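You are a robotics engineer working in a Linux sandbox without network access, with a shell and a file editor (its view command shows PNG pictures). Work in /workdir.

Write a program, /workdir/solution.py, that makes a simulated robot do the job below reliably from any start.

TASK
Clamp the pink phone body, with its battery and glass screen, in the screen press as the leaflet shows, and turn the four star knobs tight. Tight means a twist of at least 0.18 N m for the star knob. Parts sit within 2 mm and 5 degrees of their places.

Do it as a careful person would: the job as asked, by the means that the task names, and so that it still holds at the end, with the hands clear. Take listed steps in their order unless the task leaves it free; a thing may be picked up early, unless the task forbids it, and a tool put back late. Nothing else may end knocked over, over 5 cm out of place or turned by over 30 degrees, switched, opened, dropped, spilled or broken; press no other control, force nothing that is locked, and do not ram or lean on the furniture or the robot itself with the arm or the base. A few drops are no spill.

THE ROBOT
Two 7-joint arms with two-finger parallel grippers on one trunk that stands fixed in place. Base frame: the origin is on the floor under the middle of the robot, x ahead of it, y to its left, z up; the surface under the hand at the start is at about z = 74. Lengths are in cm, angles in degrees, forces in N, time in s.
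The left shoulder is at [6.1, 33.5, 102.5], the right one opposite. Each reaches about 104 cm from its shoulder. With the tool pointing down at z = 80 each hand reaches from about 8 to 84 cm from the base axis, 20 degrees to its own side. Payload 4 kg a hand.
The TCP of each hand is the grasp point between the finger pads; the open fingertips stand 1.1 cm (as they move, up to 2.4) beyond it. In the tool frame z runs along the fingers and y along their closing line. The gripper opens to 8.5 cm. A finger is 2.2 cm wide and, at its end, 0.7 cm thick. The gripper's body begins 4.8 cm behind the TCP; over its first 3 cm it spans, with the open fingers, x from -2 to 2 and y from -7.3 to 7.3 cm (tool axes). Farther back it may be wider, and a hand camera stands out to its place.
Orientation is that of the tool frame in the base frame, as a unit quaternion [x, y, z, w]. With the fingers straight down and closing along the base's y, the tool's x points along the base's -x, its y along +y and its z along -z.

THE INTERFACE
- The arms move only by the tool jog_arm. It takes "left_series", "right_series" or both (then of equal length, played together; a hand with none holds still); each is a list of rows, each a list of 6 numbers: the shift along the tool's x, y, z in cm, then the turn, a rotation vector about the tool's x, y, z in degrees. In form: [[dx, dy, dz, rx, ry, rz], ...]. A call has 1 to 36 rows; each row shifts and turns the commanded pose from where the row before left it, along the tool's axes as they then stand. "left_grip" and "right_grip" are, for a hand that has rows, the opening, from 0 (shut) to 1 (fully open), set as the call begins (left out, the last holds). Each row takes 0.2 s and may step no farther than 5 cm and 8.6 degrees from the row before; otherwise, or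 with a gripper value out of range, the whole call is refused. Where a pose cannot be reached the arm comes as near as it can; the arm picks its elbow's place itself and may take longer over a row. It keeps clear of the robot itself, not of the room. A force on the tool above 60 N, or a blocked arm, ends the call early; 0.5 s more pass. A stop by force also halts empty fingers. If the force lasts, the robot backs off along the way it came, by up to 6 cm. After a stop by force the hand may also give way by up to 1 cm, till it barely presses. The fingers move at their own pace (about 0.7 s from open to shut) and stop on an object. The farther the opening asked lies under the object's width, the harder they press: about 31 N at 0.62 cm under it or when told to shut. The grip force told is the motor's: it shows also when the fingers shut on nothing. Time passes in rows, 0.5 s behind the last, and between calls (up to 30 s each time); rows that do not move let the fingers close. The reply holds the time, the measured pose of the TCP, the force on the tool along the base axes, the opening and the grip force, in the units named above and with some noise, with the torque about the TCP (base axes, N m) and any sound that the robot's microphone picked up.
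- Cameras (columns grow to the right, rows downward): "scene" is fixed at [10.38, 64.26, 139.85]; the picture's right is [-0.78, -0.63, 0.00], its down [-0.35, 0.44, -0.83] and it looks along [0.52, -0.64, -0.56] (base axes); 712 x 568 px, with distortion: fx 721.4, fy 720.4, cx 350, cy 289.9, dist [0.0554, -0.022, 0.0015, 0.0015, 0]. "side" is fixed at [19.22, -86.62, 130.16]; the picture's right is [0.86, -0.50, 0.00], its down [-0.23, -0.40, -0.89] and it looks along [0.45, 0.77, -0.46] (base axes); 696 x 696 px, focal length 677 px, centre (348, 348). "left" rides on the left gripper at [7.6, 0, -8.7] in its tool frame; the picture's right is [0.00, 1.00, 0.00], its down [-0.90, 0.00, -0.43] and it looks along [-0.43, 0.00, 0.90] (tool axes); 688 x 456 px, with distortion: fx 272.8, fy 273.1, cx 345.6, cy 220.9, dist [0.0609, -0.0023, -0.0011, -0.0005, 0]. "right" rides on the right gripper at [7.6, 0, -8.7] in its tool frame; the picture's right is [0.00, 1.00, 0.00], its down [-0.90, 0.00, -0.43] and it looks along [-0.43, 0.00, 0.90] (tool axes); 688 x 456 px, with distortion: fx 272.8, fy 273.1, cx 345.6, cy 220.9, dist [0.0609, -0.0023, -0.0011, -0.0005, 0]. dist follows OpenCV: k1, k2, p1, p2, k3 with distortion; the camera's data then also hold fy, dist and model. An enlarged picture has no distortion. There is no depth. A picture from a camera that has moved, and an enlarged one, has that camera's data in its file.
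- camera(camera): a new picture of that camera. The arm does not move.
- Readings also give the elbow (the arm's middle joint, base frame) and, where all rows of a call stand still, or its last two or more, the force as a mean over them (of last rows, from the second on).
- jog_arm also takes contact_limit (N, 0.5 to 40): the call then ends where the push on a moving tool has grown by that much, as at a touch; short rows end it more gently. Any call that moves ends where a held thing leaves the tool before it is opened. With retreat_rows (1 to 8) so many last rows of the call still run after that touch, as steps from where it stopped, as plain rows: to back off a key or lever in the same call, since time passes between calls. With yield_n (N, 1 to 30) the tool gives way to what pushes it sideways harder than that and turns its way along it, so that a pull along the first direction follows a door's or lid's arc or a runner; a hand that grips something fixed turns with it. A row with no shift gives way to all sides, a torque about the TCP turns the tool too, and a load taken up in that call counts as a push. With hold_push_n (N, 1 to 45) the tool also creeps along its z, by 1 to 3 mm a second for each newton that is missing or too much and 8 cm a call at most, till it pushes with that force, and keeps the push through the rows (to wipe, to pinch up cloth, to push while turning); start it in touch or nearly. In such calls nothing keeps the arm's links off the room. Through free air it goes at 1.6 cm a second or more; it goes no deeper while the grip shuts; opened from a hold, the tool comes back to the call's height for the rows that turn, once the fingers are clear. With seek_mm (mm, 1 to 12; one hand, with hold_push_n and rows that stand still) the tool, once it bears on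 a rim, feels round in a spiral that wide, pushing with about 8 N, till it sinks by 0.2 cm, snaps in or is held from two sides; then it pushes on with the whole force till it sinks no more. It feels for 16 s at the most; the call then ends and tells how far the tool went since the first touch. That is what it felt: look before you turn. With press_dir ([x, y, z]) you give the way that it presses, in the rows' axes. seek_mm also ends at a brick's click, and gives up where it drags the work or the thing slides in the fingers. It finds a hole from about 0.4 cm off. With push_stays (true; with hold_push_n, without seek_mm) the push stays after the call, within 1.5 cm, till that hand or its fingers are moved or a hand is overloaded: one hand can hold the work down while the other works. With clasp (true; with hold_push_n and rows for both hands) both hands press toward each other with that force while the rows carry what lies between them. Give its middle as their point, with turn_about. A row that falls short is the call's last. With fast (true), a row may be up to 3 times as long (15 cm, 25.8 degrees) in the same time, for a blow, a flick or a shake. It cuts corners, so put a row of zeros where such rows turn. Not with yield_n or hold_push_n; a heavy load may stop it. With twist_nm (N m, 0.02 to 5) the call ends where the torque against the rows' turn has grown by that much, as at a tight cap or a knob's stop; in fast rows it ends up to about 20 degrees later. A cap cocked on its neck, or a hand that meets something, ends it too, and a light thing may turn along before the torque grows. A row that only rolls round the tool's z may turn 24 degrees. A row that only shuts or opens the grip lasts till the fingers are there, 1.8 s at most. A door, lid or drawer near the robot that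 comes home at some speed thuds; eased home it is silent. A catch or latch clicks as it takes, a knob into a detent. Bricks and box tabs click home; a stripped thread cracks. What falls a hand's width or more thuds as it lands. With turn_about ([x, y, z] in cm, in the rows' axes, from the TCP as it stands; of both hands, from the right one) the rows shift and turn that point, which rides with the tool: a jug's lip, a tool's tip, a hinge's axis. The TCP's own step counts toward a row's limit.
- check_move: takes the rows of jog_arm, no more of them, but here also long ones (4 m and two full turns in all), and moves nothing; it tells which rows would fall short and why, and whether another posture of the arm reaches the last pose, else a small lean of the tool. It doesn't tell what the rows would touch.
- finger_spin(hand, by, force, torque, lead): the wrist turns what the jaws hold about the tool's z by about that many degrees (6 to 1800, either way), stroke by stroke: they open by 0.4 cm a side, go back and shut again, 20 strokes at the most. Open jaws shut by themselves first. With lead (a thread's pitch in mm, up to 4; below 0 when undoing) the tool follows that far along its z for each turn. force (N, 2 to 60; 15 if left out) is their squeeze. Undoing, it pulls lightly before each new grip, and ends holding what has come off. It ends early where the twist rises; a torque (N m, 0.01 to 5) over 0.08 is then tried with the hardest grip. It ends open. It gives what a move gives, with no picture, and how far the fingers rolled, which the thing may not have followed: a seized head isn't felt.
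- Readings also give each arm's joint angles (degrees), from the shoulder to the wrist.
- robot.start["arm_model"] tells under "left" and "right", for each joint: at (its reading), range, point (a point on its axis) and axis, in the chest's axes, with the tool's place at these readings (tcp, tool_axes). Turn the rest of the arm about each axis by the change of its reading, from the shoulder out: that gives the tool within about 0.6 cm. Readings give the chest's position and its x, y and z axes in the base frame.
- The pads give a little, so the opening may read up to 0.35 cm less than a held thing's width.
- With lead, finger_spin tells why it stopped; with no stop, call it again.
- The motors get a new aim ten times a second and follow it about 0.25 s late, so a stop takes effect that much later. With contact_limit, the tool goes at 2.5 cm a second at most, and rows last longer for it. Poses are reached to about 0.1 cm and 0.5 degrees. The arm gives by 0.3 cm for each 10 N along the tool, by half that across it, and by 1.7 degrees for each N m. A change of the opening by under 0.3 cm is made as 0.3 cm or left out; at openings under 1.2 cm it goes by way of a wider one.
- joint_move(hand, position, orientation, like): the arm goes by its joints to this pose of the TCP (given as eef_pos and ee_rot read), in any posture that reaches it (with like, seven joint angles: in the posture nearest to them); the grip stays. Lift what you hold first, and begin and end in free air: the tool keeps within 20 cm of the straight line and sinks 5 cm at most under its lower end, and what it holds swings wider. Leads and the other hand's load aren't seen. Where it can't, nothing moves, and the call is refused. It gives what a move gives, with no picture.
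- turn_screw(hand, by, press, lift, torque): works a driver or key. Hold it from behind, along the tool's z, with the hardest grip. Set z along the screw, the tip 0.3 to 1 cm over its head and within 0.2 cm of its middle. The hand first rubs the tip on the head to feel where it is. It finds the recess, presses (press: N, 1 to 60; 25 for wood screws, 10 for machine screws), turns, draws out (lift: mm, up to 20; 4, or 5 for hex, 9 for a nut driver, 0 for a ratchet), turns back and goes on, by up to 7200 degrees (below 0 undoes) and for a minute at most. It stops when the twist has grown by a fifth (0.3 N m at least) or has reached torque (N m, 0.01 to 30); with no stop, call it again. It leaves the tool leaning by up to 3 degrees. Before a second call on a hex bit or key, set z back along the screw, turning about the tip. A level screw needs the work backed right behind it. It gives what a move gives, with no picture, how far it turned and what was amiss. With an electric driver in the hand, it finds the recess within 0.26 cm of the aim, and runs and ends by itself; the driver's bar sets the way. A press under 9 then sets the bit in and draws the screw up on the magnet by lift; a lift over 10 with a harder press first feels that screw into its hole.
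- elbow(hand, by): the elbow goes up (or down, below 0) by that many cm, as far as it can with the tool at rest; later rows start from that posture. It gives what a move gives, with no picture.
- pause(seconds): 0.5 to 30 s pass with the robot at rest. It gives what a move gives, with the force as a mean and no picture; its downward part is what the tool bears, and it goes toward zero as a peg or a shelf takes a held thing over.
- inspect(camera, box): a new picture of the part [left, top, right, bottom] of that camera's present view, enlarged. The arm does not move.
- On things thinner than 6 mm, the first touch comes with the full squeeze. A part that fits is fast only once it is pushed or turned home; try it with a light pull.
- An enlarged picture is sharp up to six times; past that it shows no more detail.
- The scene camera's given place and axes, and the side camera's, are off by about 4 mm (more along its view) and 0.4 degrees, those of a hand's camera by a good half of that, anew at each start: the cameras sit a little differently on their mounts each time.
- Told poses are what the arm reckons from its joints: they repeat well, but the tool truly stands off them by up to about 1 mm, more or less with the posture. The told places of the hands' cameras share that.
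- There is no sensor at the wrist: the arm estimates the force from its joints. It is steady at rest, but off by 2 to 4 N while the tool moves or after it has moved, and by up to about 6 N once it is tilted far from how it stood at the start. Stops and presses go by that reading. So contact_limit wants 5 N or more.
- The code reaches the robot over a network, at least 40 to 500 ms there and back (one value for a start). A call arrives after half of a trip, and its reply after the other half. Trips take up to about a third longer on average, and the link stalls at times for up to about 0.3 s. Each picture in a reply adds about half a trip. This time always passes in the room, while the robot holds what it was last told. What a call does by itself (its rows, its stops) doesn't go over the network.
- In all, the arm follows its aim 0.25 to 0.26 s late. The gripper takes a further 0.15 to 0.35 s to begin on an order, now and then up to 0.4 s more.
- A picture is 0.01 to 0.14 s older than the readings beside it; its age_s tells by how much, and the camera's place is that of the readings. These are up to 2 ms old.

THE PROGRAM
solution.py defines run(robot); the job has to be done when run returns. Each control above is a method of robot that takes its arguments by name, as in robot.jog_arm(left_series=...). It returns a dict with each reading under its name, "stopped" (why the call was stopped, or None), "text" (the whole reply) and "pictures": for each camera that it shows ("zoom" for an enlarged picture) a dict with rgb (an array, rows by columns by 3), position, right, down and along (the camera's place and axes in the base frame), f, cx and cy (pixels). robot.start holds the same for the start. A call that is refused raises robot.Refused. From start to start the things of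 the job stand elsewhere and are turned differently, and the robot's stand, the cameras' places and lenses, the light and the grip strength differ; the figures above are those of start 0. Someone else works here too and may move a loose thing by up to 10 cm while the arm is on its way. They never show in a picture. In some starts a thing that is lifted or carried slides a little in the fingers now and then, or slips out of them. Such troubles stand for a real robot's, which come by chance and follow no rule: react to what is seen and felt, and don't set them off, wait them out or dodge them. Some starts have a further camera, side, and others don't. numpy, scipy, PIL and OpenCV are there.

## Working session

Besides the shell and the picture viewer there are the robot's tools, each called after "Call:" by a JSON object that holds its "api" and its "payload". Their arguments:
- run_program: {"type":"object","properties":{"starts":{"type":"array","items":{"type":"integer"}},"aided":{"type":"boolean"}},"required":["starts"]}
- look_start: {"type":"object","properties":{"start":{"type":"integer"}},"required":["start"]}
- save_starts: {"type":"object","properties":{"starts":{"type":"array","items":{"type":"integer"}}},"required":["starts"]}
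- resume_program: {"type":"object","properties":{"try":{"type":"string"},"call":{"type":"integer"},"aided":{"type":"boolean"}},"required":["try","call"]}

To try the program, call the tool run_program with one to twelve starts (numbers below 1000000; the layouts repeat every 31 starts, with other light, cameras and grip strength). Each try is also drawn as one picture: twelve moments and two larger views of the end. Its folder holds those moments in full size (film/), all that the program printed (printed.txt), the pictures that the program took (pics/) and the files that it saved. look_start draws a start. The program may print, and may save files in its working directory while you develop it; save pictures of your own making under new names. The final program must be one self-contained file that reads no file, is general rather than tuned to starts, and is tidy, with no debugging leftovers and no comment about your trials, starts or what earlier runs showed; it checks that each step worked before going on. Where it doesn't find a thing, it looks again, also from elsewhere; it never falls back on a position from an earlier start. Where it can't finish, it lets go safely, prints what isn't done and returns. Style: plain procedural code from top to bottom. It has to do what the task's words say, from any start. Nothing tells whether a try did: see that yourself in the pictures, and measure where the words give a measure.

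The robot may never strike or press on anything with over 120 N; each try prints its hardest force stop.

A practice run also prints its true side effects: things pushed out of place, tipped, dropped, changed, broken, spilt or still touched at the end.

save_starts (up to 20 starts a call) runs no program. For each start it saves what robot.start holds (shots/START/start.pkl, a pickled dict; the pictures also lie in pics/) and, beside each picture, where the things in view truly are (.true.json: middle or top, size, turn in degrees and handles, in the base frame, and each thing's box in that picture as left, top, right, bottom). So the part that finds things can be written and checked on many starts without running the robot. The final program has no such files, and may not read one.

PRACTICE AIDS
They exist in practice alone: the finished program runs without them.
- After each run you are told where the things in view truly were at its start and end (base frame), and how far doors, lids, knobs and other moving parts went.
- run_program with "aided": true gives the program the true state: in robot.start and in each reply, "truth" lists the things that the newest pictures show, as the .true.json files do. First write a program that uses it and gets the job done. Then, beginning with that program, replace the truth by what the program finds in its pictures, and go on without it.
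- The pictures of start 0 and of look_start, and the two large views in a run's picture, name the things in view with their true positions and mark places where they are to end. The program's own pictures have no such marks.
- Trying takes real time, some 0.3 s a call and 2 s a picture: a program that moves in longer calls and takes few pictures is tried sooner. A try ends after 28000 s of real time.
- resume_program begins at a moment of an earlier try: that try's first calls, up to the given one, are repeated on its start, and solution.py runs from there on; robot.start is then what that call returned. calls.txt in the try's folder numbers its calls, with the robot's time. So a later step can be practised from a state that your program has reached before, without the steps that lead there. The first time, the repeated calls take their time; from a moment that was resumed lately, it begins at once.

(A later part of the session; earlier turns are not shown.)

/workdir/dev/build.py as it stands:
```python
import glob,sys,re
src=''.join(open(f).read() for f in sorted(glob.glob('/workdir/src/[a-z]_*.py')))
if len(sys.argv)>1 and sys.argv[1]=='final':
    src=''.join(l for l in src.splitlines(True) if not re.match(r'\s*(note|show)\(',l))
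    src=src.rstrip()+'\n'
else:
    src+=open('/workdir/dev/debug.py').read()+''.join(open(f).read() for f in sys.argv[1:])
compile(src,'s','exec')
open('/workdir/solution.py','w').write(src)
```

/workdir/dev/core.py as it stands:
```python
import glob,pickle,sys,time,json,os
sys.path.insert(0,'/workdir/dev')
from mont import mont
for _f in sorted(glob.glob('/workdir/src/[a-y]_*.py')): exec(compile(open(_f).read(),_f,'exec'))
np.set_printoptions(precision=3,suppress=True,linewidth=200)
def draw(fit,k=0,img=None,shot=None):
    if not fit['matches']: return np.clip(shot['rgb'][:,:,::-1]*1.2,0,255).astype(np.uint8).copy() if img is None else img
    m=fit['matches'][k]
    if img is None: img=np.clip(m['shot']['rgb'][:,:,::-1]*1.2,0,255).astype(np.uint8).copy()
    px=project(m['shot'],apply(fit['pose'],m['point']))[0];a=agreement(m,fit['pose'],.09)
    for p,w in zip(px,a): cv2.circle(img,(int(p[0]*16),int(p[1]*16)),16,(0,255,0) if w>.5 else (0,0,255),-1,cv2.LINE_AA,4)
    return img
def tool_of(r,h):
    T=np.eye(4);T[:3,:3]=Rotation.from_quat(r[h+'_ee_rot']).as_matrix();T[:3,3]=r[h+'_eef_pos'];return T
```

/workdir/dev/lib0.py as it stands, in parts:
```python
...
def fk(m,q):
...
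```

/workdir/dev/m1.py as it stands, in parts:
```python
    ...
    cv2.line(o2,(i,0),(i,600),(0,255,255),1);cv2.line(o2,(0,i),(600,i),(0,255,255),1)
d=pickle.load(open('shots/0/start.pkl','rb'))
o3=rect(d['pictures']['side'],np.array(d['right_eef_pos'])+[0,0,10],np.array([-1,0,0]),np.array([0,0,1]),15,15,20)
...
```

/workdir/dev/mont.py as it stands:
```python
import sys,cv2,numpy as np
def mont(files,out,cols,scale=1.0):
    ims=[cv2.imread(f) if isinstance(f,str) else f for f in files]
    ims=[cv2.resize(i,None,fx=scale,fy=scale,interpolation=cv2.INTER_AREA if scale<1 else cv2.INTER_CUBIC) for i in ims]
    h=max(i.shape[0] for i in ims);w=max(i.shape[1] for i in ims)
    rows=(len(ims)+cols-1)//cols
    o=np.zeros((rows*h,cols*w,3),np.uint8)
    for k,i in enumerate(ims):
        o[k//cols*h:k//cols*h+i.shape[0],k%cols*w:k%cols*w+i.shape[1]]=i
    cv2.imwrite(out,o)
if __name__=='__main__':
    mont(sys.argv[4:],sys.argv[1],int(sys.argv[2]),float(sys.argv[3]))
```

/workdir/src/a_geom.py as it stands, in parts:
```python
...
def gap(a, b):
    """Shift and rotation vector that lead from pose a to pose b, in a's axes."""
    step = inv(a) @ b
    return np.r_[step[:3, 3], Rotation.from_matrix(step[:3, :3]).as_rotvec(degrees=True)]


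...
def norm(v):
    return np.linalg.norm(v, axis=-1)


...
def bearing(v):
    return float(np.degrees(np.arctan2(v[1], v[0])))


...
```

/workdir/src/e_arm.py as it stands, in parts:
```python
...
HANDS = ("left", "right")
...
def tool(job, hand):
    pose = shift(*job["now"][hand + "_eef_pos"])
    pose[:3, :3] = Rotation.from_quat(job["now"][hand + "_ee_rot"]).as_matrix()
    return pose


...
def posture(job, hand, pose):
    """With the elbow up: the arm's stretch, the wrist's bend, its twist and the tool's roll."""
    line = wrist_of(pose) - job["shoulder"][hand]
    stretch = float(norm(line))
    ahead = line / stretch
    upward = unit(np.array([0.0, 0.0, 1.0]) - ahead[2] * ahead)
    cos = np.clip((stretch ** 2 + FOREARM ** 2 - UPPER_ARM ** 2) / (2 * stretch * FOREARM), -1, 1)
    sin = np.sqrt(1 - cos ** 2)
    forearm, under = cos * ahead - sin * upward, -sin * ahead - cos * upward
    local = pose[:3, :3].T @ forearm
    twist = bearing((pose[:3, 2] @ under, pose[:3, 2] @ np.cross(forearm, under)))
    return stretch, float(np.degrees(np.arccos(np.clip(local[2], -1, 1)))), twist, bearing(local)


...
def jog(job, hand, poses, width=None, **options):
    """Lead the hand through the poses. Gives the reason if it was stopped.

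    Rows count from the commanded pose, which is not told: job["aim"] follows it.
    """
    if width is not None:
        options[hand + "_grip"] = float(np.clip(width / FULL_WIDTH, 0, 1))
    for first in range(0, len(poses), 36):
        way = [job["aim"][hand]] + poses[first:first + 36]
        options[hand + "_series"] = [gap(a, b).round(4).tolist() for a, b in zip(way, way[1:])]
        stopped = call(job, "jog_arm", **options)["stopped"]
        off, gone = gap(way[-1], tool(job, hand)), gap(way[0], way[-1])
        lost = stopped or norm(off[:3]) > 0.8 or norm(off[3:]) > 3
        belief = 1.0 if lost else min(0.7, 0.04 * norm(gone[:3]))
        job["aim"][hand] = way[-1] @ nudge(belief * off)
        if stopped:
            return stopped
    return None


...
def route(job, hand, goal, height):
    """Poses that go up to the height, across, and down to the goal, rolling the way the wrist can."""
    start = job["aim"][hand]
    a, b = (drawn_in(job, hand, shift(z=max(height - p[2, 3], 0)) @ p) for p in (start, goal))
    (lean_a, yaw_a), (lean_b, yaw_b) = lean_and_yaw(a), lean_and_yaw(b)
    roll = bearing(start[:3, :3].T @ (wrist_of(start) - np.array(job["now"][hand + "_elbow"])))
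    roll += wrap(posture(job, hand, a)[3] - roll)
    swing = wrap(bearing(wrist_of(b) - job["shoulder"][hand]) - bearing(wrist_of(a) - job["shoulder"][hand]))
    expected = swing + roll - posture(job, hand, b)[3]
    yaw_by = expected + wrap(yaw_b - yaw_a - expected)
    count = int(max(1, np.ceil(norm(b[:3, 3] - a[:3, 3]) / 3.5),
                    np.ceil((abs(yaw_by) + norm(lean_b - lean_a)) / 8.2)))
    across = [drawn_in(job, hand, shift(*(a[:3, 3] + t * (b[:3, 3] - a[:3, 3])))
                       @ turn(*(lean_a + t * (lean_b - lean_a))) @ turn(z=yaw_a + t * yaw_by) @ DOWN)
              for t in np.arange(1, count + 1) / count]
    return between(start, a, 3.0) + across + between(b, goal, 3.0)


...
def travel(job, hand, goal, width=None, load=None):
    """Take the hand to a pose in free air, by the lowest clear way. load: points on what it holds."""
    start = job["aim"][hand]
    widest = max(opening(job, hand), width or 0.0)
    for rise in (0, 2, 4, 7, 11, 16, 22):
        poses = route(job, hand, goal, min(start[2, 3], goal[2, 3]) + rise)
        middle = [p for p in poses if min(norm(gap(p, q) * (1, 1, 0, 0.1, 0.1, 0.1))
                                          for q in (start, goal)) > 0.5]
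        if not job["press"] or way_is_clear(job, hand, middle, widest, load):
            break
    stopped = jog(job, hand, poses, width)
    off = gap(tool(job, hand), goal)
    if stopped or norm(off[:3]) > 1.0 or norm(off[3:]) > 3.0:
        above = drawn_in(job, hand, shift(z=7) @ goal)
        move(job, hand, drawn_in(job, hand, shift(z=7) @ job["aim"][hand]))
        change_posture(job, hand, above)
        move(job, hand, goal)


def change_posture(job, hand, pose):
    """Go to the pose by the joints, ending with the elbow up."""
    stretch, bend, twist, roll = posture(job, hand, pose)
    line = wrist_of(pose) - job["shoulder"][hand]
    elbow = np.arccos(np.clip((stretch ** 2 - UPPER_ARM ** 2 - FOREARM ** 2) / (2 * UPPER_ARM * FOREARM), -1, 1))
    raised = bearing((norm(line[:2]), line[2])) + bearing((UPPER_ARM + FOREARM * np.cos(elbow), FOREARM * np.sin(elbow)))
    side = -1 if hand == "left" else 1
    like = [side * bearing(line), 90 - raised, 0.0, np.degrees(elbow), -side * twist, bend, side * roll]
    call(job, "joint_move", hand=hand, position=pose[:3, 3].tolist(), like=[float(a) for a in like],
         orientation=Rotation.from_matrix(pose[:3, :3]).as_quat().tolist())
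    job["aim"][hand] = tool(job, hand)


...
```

```bash
cd /workdir; python - <<'E'
s=open('src/e_arm.py').read()
s=s.replace("twist, bearing(local)","twist, -bearing(local)").replace("roll = bearing(start[:3, :3].T","roll = -bearing(start[:3, :3].T").replace("bend, side * roll]","bend, -side * roll]")
s=s.replace("""        if stopped:
            return stopped
""","""        if lost:
            return stopped or "fell short"
""")
s=s.replace("""    stopped = jog(job, hand, poses, width)
    off = gap(tool(job, hand), goal)
    if stopped or norm(off[:3]) > 1.0 or norm(off[3:]) > 3.0:
""","""    if jog(job, hand, poses, width):
""")
open('src/e_arm.py','w').write(s)
E
cat > dev/t1.py <<'E'
from core import *
from lib0 import fk
d=pickle.load(open('shots/0/start.pkl','rb'))
job={'shoulder':{'left':np.array([6,33,102.5]),'right':np.array([6,-33,102.5])},'aim':{}}
def call(job,c,**a): print(np.round(a['like']))
import core;core.call=call;core.tool=lambda j,h:None
for h in HANDS:
    for q in ([20,50,0,60,30,60,40],[-10,30,0,90,-20,70,-100]):
        p,R,ax,pt=fk(d['arm_model'][h],q);T=np.eye(4);T[:3,:3]=R;T[:3,3]=p
        print(h,q,p,np.round(posture(job,h,T)));change_posture(job,h,T)
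E
python dev/t1.py
```

```text
left [20, 50, 0, 60, 30, 60, 40] [74.782 22.095 91.668] [64. 60. 30. 40.]
[20. 50.  0. 60. 30. 60. 40.]
left [-10, 30, 0, 90, -20, 70, -100] [50.866 30.669 94.266] [  53.   70.  -20. -100.]
[ -10.   30.    0.   90.  -20.   70. -100.]
right [20, 50, 0, 60, 30, 60, 40] [ 74.789 -22.08   91.665] [ 64.  60. -30. -40.]
[20. 50.  0. 60. 30. 60. 40.]
right [-10, 30, 0, 90, -20, 70, -100] [ 50.864 -30.675  94.264] [ 53.  70.  20. 100.]
[ -10.   30.    0.   90.  -20.   70. -100.]
```

```bash
cd /workdir; python dev/build.py dev/x1.py
```

```text
(no output)
```

Call:
{"api": "run_program", "payload": {"starts": [0], "aided": true}}

```text
start 0: the program ran to its end; ended at 327 s after 234 calls; force stops 0; side effects: none; picture: runs/007_start0/film.png
truly, at the start (base frame, cm): corner guide middle [84.9, -25.9, 75.2], turned -129.0 degrees; corner guide middle [75.4, 3.4, 75.2], turned 148.0 degrees; corner guide middle [72.1, -11.4, 75.2], turned 104.0 degrees; corner guide middle [49.2, -25.5, 75.2], turned 4.0 degrees; pink phone body middle [42.9, 14.2, 75.3], turned 25.0 degrees; slim battery middle [46.6, 6.0, 75.2], turned 25.0 degrees; glass screen middle [65.5, 28.4, 75.1], turned -8.0 degrees; foam pad middle [64.3, 19.5, 75.3], turned -8.0 degrees; pressure plate middle [57.4, -20.0, 74.5], turned -81.0 degrees; cross bar middle [69.1, -26.4, 74.5], turned -89.0 degrees; cross bar middle [85.5, -37.1, 74.5], turned -4.0 degrees; star knob middle [71.9, 10.3, 75.0], turned 109.0 degrees; star knob middle [56.1, -35.0, 75.0], turned 80.0 degrees; star knob middle [44.8, -16.8, 75.0], turned 60.0 degrees; star knob middle [71.6, -20.3, 75.0], turned 20.0 degrees; parts rest middle [44.7, 10.1, 74.5], turned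 -65.0 degrees
truly, at the end (base frame, cm): corner guide middle [84.9, -25.9, 75.2], turned -129.0 degrees; corner guide middle [75.4, 3.4, 75.2], turned 148.0 degrees; corner guide middle [63.2, -6.0, 76.6], turned -90.0 degrees; corner guide middle [57.8, -6.0, 76.6], turned -179.0 degrees; pink phone body middle [60.5, 0.1, 75.9], turned -90.0 degrees; slim battery middle [60.5, 1.3, 76.1], turned -90.0 degrees; glass screen middle [60.2, 0.1, 76.4], turned -88.0 degrees; foam pad middle [60.5, 0.3, 76.8], turned -89.0 degrees; pressure plate middle [60.6, 0.2, 77.7], turned -90.0 degrees; cross bar middle [60.5, -3.6, 78.7], turned -90.0 degrees; cross bar middle [85.5, -37.1, 74.5], turned -4.0 degrees; star knob middle [71.9, 10.3, 75.0], turned 109.0 degrees; star knob middle [56.1, -35.0, 75.0], turned 80.0 degrees; star knob middle [44.8, -16.8, 75.0], turned 60.0 degrees; star knob middle [71.6, -20.3, 75.0], turned 20.0 degrees; press base middle [60.5, 0.0, 76.9], turned -90.0 degrees
1  1.   3.2]
[178 254s] still [ 0.001  0.085 -0.277  0.159  0.158  0.422] [-2.   0.9  3.2]
[179 256s] opened [-0.018  0.096 -0.477  0.159  0.158  0.422] [-1.4  0.4 -1.3]
[182 259s] press [ 0.028 -0.027 -0.013 -0.1    0.031  0.083] 0.609 194.58
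[183 259s] PLACED foam [ 0.006 -0.052  0.49   1.196 -0.489  1.377] 0.743
[183 259s] PICK plate right 0 0
[186 267s] seen [ 0.235  0.049 -0.289 -0.015 -0.208 -0.623] 0.891
[193 276s] gripped 5.81 30.9 [ 0.5 -1.3  0.5] [ 0.002  0.016 -0.031  0.323  0.024 -0.06 ] [-0.067 -0.065 -0.061 -0.185  0.311 -0.06 ]
[195 277s] held [-0.03  -0.05   0.053 -0.02  -0.071  0.072] 0.879 34.8 5.81
[198 281s] held [-0.     0.003 -0.001 -0.025 -0.052 -0.063] 0.861 34.8 5.81
[199 281s] press [-0.025 -0.012  0.023  0.061 -0.162 -0.055] 0.705 87.295
[204 286s] hover [-0.03  -0.023  0.853  0.197 -0.292  0.114] [0.2 0.5 0.5]
[205 289s] down None [-0.03   0.04  -0.156  0.198 -0.13   0.196] [ 0.3 -0.8  6.1]
[206 290s] still [-0.053  0.053 -0.156  0.278 -0.049  0.034] [1.2 0.  5.9]
[207 293s] opened [-0.063  0.057 -0.046  0.116 -0.049  0.035] [1.8 0.4 1.7]
[210 296s] press [-0.051 -0.001  0.005 -0.004 -0.135 -0.032] 0.669 182.09
[211 296s] PLACED plate [-0.103  0.03  -0.093  0.093 -0.589 -0.003] 0.866
[211 296s] PICK bar right 180 0
[213 300s] seen [ 0.032 -0.117 -0.065  0.011 -0.053 -0.207] 0.891
[217 306s] gripped 1.79 31.1 [2.1 0.4 0.6] [ 0.006  0.013 -0.035 -0.114 -0.115  0.105] [-0.015  0.033  0.045 -0.114 -0.115  0.105]
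[219 307s] held [-0.033 -0.041 -0.016 -0.011  0.001 -0.09 ] 0.904 30.492 1.79
[221 310s] held [-0.002 -0.004  0.004 -0.084 -0.052  0.027] 0.932 30.492 1.79
[222 310s] press [-0.009 -0.003  0.014 -0.064  0.079 -0.088] 0.625 151.174
[227 316s] hover [-0.026  0.044  1.994  0.23   0.097 -0.182] [ 1.1 -0.3  1.5]
[228 320s]    <jog_arm> stopped in row 17 (right hand): the force on the tool changed by as much as was asked; the commanded pose now lies on the row's line, as far along as the tool got
[228 320s] down stopped in row 17 (right hand): the force on the tool changed by as much as was asked; the commanded pose now lies on the row's line, as far along as the tool got [-0.011  0.058  0.044  0.115 -0.017 -0.068] [ 0.5 -1.   2.6]
[229 321s] still [-0.001  0.058  0.044  0.115 -0.017 -0.068] [ 0.6 -0.9  2.6]
[230 323s] opened [-0.     0.058  0.004  0.115 -0.017 -0.068] [ 1.1 -1.2  1. ]
[233 327s] press [-0.003  0.02   0.011 -0.086 -0.027 -0.086] 0.626 205.245
[234 327s] PLACED bar [-0.084  0.007  0.155 -0.083 -1.816 -0.108] 0.893
```

```bash
cd /workdir; cut -c1-210 runs/007_start0/printed.txt | sed 's/  */ /g' | head -130
```

```text
[15 20s] calibrated left [-0.009 0.225 -0.221 0.04 -0.025 0.041] [ 0.062 60.501 74.108 -0.16 0.036 -0.077] [np.float64(0.78), np.float64(0.74), np.float64(0.83), np.float64(0.72), np.float64(0.8), np.floa
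[28 43s] calibrated right [-0.069 0.018 -0.205 -0.019 -0.061 0.043] [ 0.128 60.563 74.126 -0.245 -0.06 -0.032] [np.float64(0.73), np.float64(0.77), np.float64(0.85), np.float64(0.85), np.float64(0.79), np.fl
[28 43s] PICK guide right 180 0
[30 47s] seen [ 0.027 -0.063 -0.173 -0.056 0.041 -0.106] 0.955
[37 56s] gripped 2.58 30.4 [ 0. -0.7 1.5] [-0.064 0.055 0.008 0.241 -0.336 -0.349] [-0.053 0.036 0.008 0.241 -0.336 -0.349]
[39 57s] held [-0.025 -0.056 -0.069 -0.385 0.489 0.594] 0.933 15.634 2.58
[42 64s] held [-0.022 0.003 -0.04 0.098 0.112 0.078] 0.952 15.782 2.58
[43 64s] press [-0.094 -0.026 -0.015 0.131 -0.097 -0.006] 0.841 90.473
[44 66s] hover [ 0.02 0.016 1.172 0.001 -0.077 0.243] [2.3 0.8 2.1]
[45 69s] <jog_arm> stopped in row 12 (right hand): the force on the tool changed by as much as was asked; the commanded pose now lies on the row's line, as far along as the tool got
[45 69s] down stopped in row 12 (right hand): the force on the tool changed by as much as was asked; the commanded pose now lies on the row's line, as far along as the tool got [-0.036 0.05 -0.107 0.117 0.1
[46 70s] still [-0.036 0.05 -0.107 0.117 0.152 0.13 ] [2.9 0.8 1.7]
[47 72s] more None [-0.046 0.043 -0.117 0.002 0.153 0.129] [ 1.4 -0.1 6.6]
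[48 73s] more None [-0.07 0.026 -0.115 -0.112 0.382 0.13 ] [ 1.2 -0.7 10.9]
[49 74s] back [-0.036 0.07 -0.107 0.117 0.152 0.13 ] [3.2 0.4 1.7]
[50 76s] opened [-0.025 0.049 -0.118 -0.228 -0.191 0.128] [1.6 0.5 1.7]
[53 79s] press [-0.063 -0.027 -0.011 0.223 0.074 0.01 ] 0.862 139.363
[54 79s] PLACED guide [ 0.013 0.021 -0.013 -0.03 0.635 -0.029] 0.869
[54 79s] PICK guide right 90 0
[56 85s] seen [-0.098 0.038 -0.165 0.051 0.031 -0.303] 0.956
[63 94s] gripped 2.58 30.1 [2.1 0.9 0.3] [-0.006 0.044 -0.034 0.055 -0.455 0.03 ] [-0.006 0.044 -0.034 0.055 -0.455 0.03 ]
[65 95s] held [-0.063 0.05 -0.054 0.749 0.36 0.124] 0.952 13.372 2.58
[68 102s] held [-0.001 0.005 -0.005 0.279 0.105 0.03 ] 0.972 13.52 2.58
[69 102s] press [-0.074 -0.026 -0.027 0.268 0.012 0.036] 0.862 130.353
[74 108s] hover [-0.019 -0.013 1.126 0.092 0.11 -0.051] [ 0.8 -1.7 -0.3]
[75 111s] <jog_arm> stopped in row 8 (right hand): the force on the tool changed by as much as was asked; the commanded pose now lies on the row's line, as far along as the tool got
[75 111s] down stopped in row 8 (right hand): the force on the tool changed by as much as was asked; the commanded pose now lies on the row's line, as far along as the tool got [ 0.004 0.03 0.266 -0.023 -0.1
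[76 112s] still [-0.003 0.027 0.306 0.092 -0.004 -0.05 ] [5.1 1.3 1.4]
[77 113s] more None [-0.016 0.027 0.046 0.091 -0.119 -0.049] [3.7 1.4 1.1]
[78 115s] more None [-0.014 0.024 -0.035 0.207 -0.005 -0.164] [4. 1.1 4.9]
[79 116s] back [ 0.034 0.024 0.155 0.206 -0.119 -0.049] [7. 0.4 0.5]
[80 118s] opened [ 0.024 0.024 0.135 0.206 -0.119 -0.049] [3.3 0.1 2.2]
[83 121s] press [-0.021 -0.041 -0.041 0.267 -0.013 -0.025] 0.839 177.394
[84 121s] PLACED guide [ 0.005 -0.065 0.049 -1.12 -0.231 -0.877] 0.883
[84 121s] no plan guide
[84 121s] no plan guide
[84 121s] PICK body left 180 0
[87 129s] seen [-0.03 -0.029 -0.115 0.006 -0.065 -0.601] 0.926
[90 134s] gripped 5.81 30.0 [-0.6 0.3 -0.7] [ 0.007 -0.029 0.003 -0. 0. -0.199] [ 0.002 -0.042 -0.017 -0. 0. -0.199]
[92 136s] held [-0.012 0.029 -0.034 0.087 0.016 0.025] 0.909 60.32 5.81
[95 142s] held [ 0.001 -0. -0.002 -0.072 0.104 0.039] 0.879 60.32 5.81
[96 142s] press [-0. -0.047 0.032 0.075 0.035 0.032] 0.773 92.926
[100 146s] hover [-0.033 -0.012 2.48 -0.144 0.129 -0.089] [-0.3 0.5 -1. ]
[101 151s] <jog_arm> stopped in row 21 (left hand): the force on the tool changed by as much as was asked; the commanded pose now lies on the row's line, as far along as the tool got
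[101 151s] down stopped in row 21 (left hand): the force on the tool changed by as much as was asked; the commanded pose now lies on the row's line, as far along as the tool got [ 0.003 0.044 0.06 -0.063 0.
[102 152s] still [-0.037 -0.006 0.06 -0.063 0.049 -0.089] [-1.5 -0.1 0.2]
[103 154s] opened [-0.071 -0.055 0.07 -0.307 0.453 0.073] [-1.7 0.3 -1.1]
[106 158s] press [-0.016 -0.034 -0.003 0.126 -0.073 0.018] 0.688 198.845
[107 158s] PLACED body [-0.062 -0.006 0.056 0.237 0.041 -0.044] 0.9
[107 158s] PICK battery left 180 0
[109 163s] seen [-0.024 -0.044 -0.198 -0. 0.042 -0.532] 0.917
[116 172s] gripped 3.99 29.9 [-1. 0.1 -1.2] [-0.036 0.038 0.007 -0.063 -0.248 0.455] [ 0.031 0.036 -0.003 -0.063 -0.248 0.343]
[118 173s] held [-0.013 -0.048 0.014 0.073 0.134 -0.215] 0.934 41.721 3.99
[121 179s] held [ 0.14 -0.001 0.009 -1.442 2.277 0.169] 0.83 41.235 3.99
[122 179s] press [ 0.008 -0.061 0.041 0.204 -0.077 0.026] 0.683 141.932
[126 183s] hover [-0.015 -0.003 0.715 0.022 -0.149 0.188] [-2.1 0.3 0.3]
[127 185s] <jog_arm> stopped in row 7 (left hand): the force on the tool changed by as much as was asked; the commanded pose now lies on the row's line, as far along as the tool got
[127 185s] down stopped in row 7 (left hand): the force on the tool changed by as much as was asked; the commanded pose now lies on the row's line, as far along as the tool got [ 0.012 -0.017 0.475 -0.059 -0.0
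[128 186s] still [ 0.012 -0.017 0.475 -0.059 -0.068 0.187] [-0.7 0.7 0.5]
[129 188s] opened [ 0.012 -0.018 0.485 -0.05 -0.063 -0.299] [-0.4 0.8 -0.1]
[132 192s] press [-0.014 -0.041 0.012 0.183 -0.109 -0.017] 0.64 237.981
[133 192s] PLACED battery [ 0.027 -0.042 0.438 -2.729 -0.763 -0.858] 0.703
[133 192s] PICK glass left 180 0
[135 196s] seen [-0.019 0.032 -0.208 0.008 -0.143 0.115] 0.879
[138 201s] gripped 5.81 30.3 [-0.7 0.6 0.3] [-0.005 0.005 0.01 0.236 0.099 0.139] [ 0.02 -0.039 -0.07 0.13 0.221 0.025]
[140 202s] held [-0.02 0.026 -0.027 -0.355 0.352 -0.159] 0.953 42.7 5.81
[143 208s] held [-0.002 0.005 0.021 -0.249 -0.145 0.191] 0.919 42.7 5.81
[144 208s] press [-0.002 -0.051 0.048 0.041 -0.006 0.05 ] 0.782 94.375
[149 213s] hover [ 0.006 -0.006 1.811 0.357 -0.089 0.086] [-0.5 0.8 -1.2]
[150 217s] <jog_arm> stopped in row 16 (left hand): the force on the tool changed by as much as was asked; the commanded pose now lies on the row's line, as far along as the tool got
[150 217s] down stopped in row 16 (left hand): the force on the tool changed by as much as was asked; the commanded pose now lies on the row's line, as far along as the tool got [0.031 0.102 0.051 0.195 0.073 0
[151 218s] still [0.031 0.102 0.051 0.195 0.073 0.087] [-1.2 1. -0.7]
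[152 220s] opened [0.031 0.042 0.031 0.195 0.073 0.087] [-1.1 1.5 -1.3]
[155 223s] press [ 0.027 -0.034 0.006 -0.153 0.059 0.089] 0.747 196.907
[156 223s] PLACED glass [0.036 0.009 0.019 0.29 0.05 0.087] 0.951
[156 223s] PICK foam left 180 0
[158 227s] seen [-0.05 -0.039 -0.186 0.016 -0.135 0.037] 0.835
[165 237s] gripped 5.13 3.1 [0.2 1.8 0.7] [ 0.044 0.005 -0.026 0.106 -0.122 0.298] [ 0.065 0.012 -0.026 0.106 -0.122 0.298]
[167 238s] held [-0.015 -0.246 -0.283 -0.021 2.313 0.198] 0.664 29.529 5.13
[170 244s] held [ 0.181 0.023 -0.101 -0.563 2.671 0.62 ] 0.647 29.529 5.13
[171 244s] press [-0.001 -0.062 0.037 -0.062 0.124 0.048] 0.747 92.026
[176 249s] hover [-0.02 0.031 1.493 0.239 0.076 0.425] [-0.1 1.6 -1.8]
[177 253s] down None [-0.009 0.075 -0.277 0.159 0.158 0.422] [-2.1 1. 3.2]
[178 254s] still [ 0.001 0.085 -0.277 0.159 0.158 0.422] [-2. 0.9 3.2]
[179 256s] opened [-0.018 0.096 -0.477 0.159 0.158 0.422] [-1.4 0.4 -1.3]
[182 259s] press [ 0.028 -0.027 -0.013 -0.1 0.031 0.083] 0.609 194.58
[183 259s] PLACED foam [ 0.006 -0.052 0.49 1.196 -0.489 1.377] 0.743
[183 259s] PICK plate right 0 0
[186 267s] seen [ 0.235 0.049 -0.289 -0.015 -0.208 -0.623] 0.891
[193 276s] gripped 5.81 30.9 [ 0.5 -1.3 0.5] [ 0.002 0.016 -0.031 0.323 0.024 -0.06 ] [-0.067 -0.065 -0.061 -0.185 0.311 -0.06 ]
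[195 277s] held [-0.03 -0.05 0.053 -0.02 -0.071 0.072] 0.879 34.8 5.81
[198 281s] held [-0. 0.003 -0.001 -0.025 -0.052 -0.063] 0.861 34.8 5.81
[199 281s] press [-0.025 -0.012 0.023 0.061 -0.162 -0.055] 0.705 87.295
[204 286s] hover [-0.03 -0.023 0.853 0.197 -0.292 0.114] [0.2 0.5 0.5]
[205 289s] down None [-0.03 0.04 -0.156 0.198 -0.13 0.196] [ 0.3 -0.8 6.1]
[206 290s] still [-0.053 0.053 -0.156 0.278 -0.049 0.034] [1.2 0. 5.9]
[207 293s] opened [-0.063 0.057 -0.046 0.116 -0.049 0.035] [1.8 0.4 1.7]
[210 296s] press [-0.051 -0.001 0.005 -0.004 -0.135 -0.032] 0.669 182.09
[211 296s] PLACED plate [-0.103 0.03 -0.093 0.093 -0.589 -0.003] 0.866
[211 296s] PICK bar right 180 0
[213 300s] seen [ 0.032 -0.117 -0.065 0.011 -0.053 -0.207] 0.891
[217 306s] gripped 1.79 31.1 [2.1 0.4 0.6] [ 0.006 0.013 -0.035 -0.114 -0.115 0.105] [-0.015 0.033 0.045 -0.114 -0.115 0.105]
[219 307s] held [-0.033 -0.041 -0.016 -0.011 0.001 -0.09 ] 0.904 30.492 1.79
[221 310s] held [-0.002 -0.004 0.004 -0.084 -0.052 0.027] 0.932 30.492 1.79
[222 310s] press [-0.009 -0.003 0.014 -0.064 0.079 -0.088] 0.625 151.174
[227 316s] hover [-0.026 0.044 1.994 0.23 0.097 -0.182] [ 1.1 -0.3 1.5]
[228 320s] <jog_arm> stopped in row 17 (right hand): the force on the tool changed by as much as was asked; the commanded pose now lies on the row's line, as far along as the tool got
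[228 320s] down stopped in row 17 (right hand): the force on the tool changed by as much as was asked; the commanded pose now lies on the row's line, as far along as the tool got [-0.011 0.058 0.044 0.115 -0
[229 321s] still [-0.001 0.058 0.044 0.115 -0.017 -0.068] [ 0.6 -0.9 2.6]
[230 323s] opened [-0. 0.058 0.004 0.115 -0.017 -0.068] [ 1.1 -1.2 1. ]
[233 327s] press [-0.003 0.02 0.011 -0.086 -0.027 -0.086] 0.626 205.245
[234 327s] PLACED bar [-0.084 0.007 0.155 -0.083 -1.816 -0.108] 0.893
```

```bash
cd /workdir && ls -la . src dev runs && wc -l src/*.py dev/*.py && cat src/a_geom.py src/b_shapes.py
```

```text
.:
total 80
drwxr-xr-x  9 agent agent  4096 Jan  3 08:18 .
drwxr-xr-x 22 root  root   4096 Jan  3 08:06 ..
drwxr-xr-x  2 agent agent  4096 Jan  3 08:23 dev
drwxr-xr-x  2 agent agent  4096 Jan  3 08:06 pics
drwxr-xr-x  9 agent agent  4096 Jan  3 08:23 runs
drwxr-xr-x 24 agent agent  4096 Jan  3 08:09 shots
-rw-r--r--  1 agent agent 44889 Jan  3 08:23 solution.py
drwxr-xr-x  2 agent agent  4096 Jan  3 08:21 src
drwxr-xr-x  3 agent agent  4096 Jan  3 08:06 start0
drwxr-xr-x  2 agent agent  4096 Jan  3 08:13 view

dev:
total 64
drwxr-xr-x 2 agent agent 4096 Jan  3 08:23 .
drwxr-xr-x 9 agent agent 4096 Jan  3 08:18 ..
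-rw-r--r-- 1 agent agent  426 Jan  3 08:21 build.py
-rw-r--r-- 1 agent agent 1481 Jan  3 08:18 cal1.py
-rw-r--r-- 1 agent agent 1973 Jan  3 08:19 cal2.py
-rw-r--r-- 1 agent agent  880 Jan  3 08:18 core.py
-rw-r--r-- 1 agent agent 1361 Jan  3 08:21 debug.py
-rw-r--r-- 1 agent agent 2732 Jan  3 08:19 dims.py
-rw-r--r-- 1 agent agent 1076 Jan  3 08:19 leaf.py
-rw-r--r-- 1 agent agent 2238 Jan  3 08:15 lib0.py
-rw-r--r-- 1 agent agent 3699 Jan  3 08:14 m1.py
-rw-r--r-- 1 agent agent  616 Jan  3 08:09 mont.py
-rw-r--r-- 1 agent agent 1953 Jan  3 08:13 ortho.py
-rw-r--r-- 1 agent agent  503 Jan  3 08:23 t1.py
-rw-r--r-- 1 agent agent 5279 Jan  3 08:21 x1.py

runs:
total 36
drwxr-xr-x 9 agent agent 4096 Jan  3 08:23 .
drwxr-xr-x 9 agent agent 4096 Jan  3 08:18 ..
drwxr-xr-x 4 agent agent 4096 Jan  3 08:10 003_start0
drwxr-xr-x 4 agent agent 4096 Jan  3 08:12 004_start0
drwxr-xr-x 4 agent agent 4096 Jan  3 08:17 005_start0
drwxr-xr-x 4 agent agent 4096 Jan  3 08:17 005_start10
drwxr-xr-x 4 agent agent 4096 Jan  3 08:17 005_start2
drwxr-xr-x 4 agent agent 4096 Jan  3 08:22 006_start0
drwxr-xr-x 4 agent agent 4096 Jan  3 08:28 007_start0

src:
total 64
drwxr-xr-x 2 agent agent  4096 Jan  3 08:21 .
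drwxr-xr-x 9 agent agent  4096 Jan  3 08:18 ..
-rw-r--r-- 1 agent agent  1745 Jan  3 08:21 a_geom.py
-rw-r--r-- 1 agent agent  4152 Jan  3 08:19 b_shapes.py
-rw-r--r-- 1 agent agent  4552 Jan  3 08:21 c_parts.py
-rw-r--r-- 1 agent agent  9327 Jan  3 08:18 d_vision.py
-rw-r--r-- 1 agent agent 11776 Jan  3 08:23 e_arm.py
-rw-r--r-- 1 agent agent  5215 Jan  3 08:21 f_look.py
-rw-r--r-- 1 agent agent  1482 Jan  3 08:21 h_handle.py
   81 src/a_geom.py
   97 src/b_shapes.py
   83 src/c_parts.py
  184 src/d_vision.py
  273 src/e_arm.py
  101 src/f_look.py
   26 src/h_handle.py
    9 dev/build.py
   26 dev/cal1.py
   35 dev/cal2.py
   14 dev/core.py
   23 dev/debug.py
   44 dev/dims.py
   17 dev/leaf.py
   50 dev/lib0.py
   44 dev/m1.py
   12 dev/mont.py
   37 dev/ortho.py
   10 dev/t1.py
   78 dev/x1.py
 1244 total
"""Assemble the phone in the screen press and tighten its four star knobs.

Lengths are in cm and angles in degrees. A pose is a 4 x 4 matrix. A part's
own frame has its origin in the middle of its foot, with z upward.
"""
from functools import lru_cache

import cv2
import numpy as np
from scipy.optimize import least_squares
from scipy.spatial.transform import Rotation


class GiveUp(Exception):
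    """The job cannot be carried on."""


# ---------------------------------------------------------------- poses

def shift(x=0.0, y=0.0, z=0.0):
    pose = np.eye(4)
    pose[:3, 3] = x, y, z
    return pose


def turn(x=0.0, y=0.0, z=0.0):
    pose = np.eye(4)
    pose[:3, :3] = cv2.Rodrigues(np.radians(np.array([x, y, z], float)))[0]
    return pose


def nudge(six):
    return shift(*six[:3]) @ turn(*six[3:6])


def inv(pose):
    return np.linalg.inv(pose)


def gap(a, b):
    """Shift and rotation vector that lead from pose a to pose b, in a's axes."""
    step = inv(a) @ b
    return np.r_[step[:3, 3], Rotation.from_matrix(step[:3, :3]).as_rotvec(degrees=True)]


def apply(pose, points):
    return np.asarray(points, float) @ pose[:3, :3].T + pose[:3, 3]


def norm(v):
    return np.linalg.norm(v, axis=-1)


def unit(v):
    return v / np.maximum(norm(v), 1e-9)[..., None]


def wrap(angle, period=360.0):
    return (angle + period / 2) % period - period / 2


def bearing(v):
    return float(np.degrees(np.arctan2(v[1], v[0])))


def yaw_of(pose):
    return bearing(pose[:, 0])


def tilt_of(pose):
    return float(np.degrees(np.arccos(np.clip(pose[2, 2], -1, 1))))


def apart(a, b):
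    return float(norm(a[:2, 3] - b[:2, 3]))


def level(pose, z):
    return shift(pose[0, 3], pose[1, 3], z) @ turn(z=yaw_of(pose))


# ---------------------------------------------------------------- shapes
# A shape holds points along its edges, for matching with pictures, and
# triangles, for telling which of those points are hidden. An edge's hue is the
# way in which the colour changes from its outside to its inside (zero: any).

ANY, DARK, LIGHT = (0, 0, 0), (-1, -1, -1), (1, 1, 1)
ORANGE, RED, PINK = (1, 0, -2), (1, -1, -1), (1, -1.5, 0)
GREEN, BLUE = (-1, 1, -1), (-2, 0, 1)


def ring(outline, z):
    return np.c_[outline, np.full(len(outline), float(z))]


def oblong(hx, hy, radius=0.0, x=0.0, y=0.0):
    points = []
    for k, (sx, sy) in enumerate(((1, 1), (-1, 1), (-1, -1), (1, -1))):
        for a in np.radians(90 * k + np.linspace(0, 90, 5 if radius > 0.3 else 3 if radius else 1)):
            points.append([x + sx * (hx - radius) + radius * np.cos(a),
                           y + sy * (hy - radius) + radius * np.sin(a)])
    return np.array(points)


def circle(radius, x=0.0, y=0.0, count=16, lobe=0.0):
    a = np.linspace(0, 2 * np.pi, count, endpoint=False)
    r = radius + lobe * np.cos(6 * a)
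    return np.c_[x + r * np.cos(a), y + r * np.sin(a)]


def edges(starts, ends, face1, face2, hue, marked, outward=None, spacing=0.25):
    lengths = norm(ends - starts)
    counts = np.ceil(lengths / spacing).astype(int)
    i = np.repeat(np.arange(len(starts)), counts)
    along = np.concatenate([(np.arange(n) + 0.5) / max(n, 1) for n in counts])[:, None]
    outward = unit(face1 + face2) if outward is None else outward
    return {"point": starts[i] + along * (ends - starts)[i], "tangent": unit(ends - starts)[i],
            "face1": face1[i], "face2": face2[i], "outward": outward[i],
            "length": lengths[i] / counts[i], "marked": np.full(len(i), marked),
            "hue": np.tile(unit(np.array(hue, float)), (len(i), 1)),
            "triangle": np.zeros((0, 3, 3))}


def join(*shapes):
    return {key: np.concatenate([s[key] for s in shapes]) for key in shapes[0]}


def moved(shape, pose):
    out = dict(shape, point=apply(pose, shape["point"]), triangle=apply(pose, shape["triangle"]))
    for key in ("tangent", "face1", "face2", "outward"):
        out[key] = shape[key] @ pose[:3, :3].T
    return out


def subset(shape, keep):
    return {key: value if key == "triangle" else value[keep] for key, value in shape.items()}


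def solid(levels, hue, creased=False, spacing=0.25):
    """A body through (outline, z) levels; creased: its top rim shows from all sides."""
    rings = [ring(outline, z) for outline, z in levels]
    after = [np.roll(r, -1, 0) for r in rings]
    up = np.tile([0.0, 0.0, 1.0], (len(rings[0]), 1))
    sides = [unit(np.cross(after[k] - rings[k], rings[k + 1] - rings[k]))
             for k in range(len(rings) - 1)]
    faces = [-up] + sides + [up]
    pieces, triangles = [], []
    for k, r in enumerate(rings):
        top = k == len(rings) - 1
        pieces.append(edges(r, after[k], faces[k], faces[k + 1], hue, creased and top, None, spacing))
        if not top:
            pieces.append(edges(r, rings[k + 1], sides[k], np.roll(sides[k], 1, 0), hue, False,
                                None, spacing))
            triangles += [np.stack([r, after[k], after[k + 1]], 1),
                          np.stack([r, after[k + 1], rings[k + 1]], 1)]
    for r, way in ((rings[0], -1), (rings[-1], 1)):
        triangles.append(np.stack([np.tile(r[0], (len(r) - 2, 1)), r[1:-1], r[2:]][::way], 1))
    return dict(join(*pieces), triangle=np.concatenate(triangles))


def patch(outline, z, hue, spacing=0.25):
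    """The border of a hole or a print on a face that looks upward."""
    r = ring(outline, z)
    after = np.roll(r, -1, 0)
    up = np.tile([0.0, 0.0, 1.0], (len(r), 1))
    return edges(r, after, up, up, hue, True, unit(np.cross(after - r, up)), spacing)


def block(x0, x1, y0, y1, z0, z1):
    outline = oblong((x1 - x0) / 2, abs(y1 - y0) / 2, 0, (x0 + x1) / 2, (y0 + y1) / 2)
    return solid([(outline, z0), (outline, z1)], ANY, spacing=0.8)


def ell(inset):
    a, b = 1.3 - inset, 0.3 + inset
    return np.array([[a, a], [-a, a], [-a, b], [b, b], [b, -a], [a, -a]])
```

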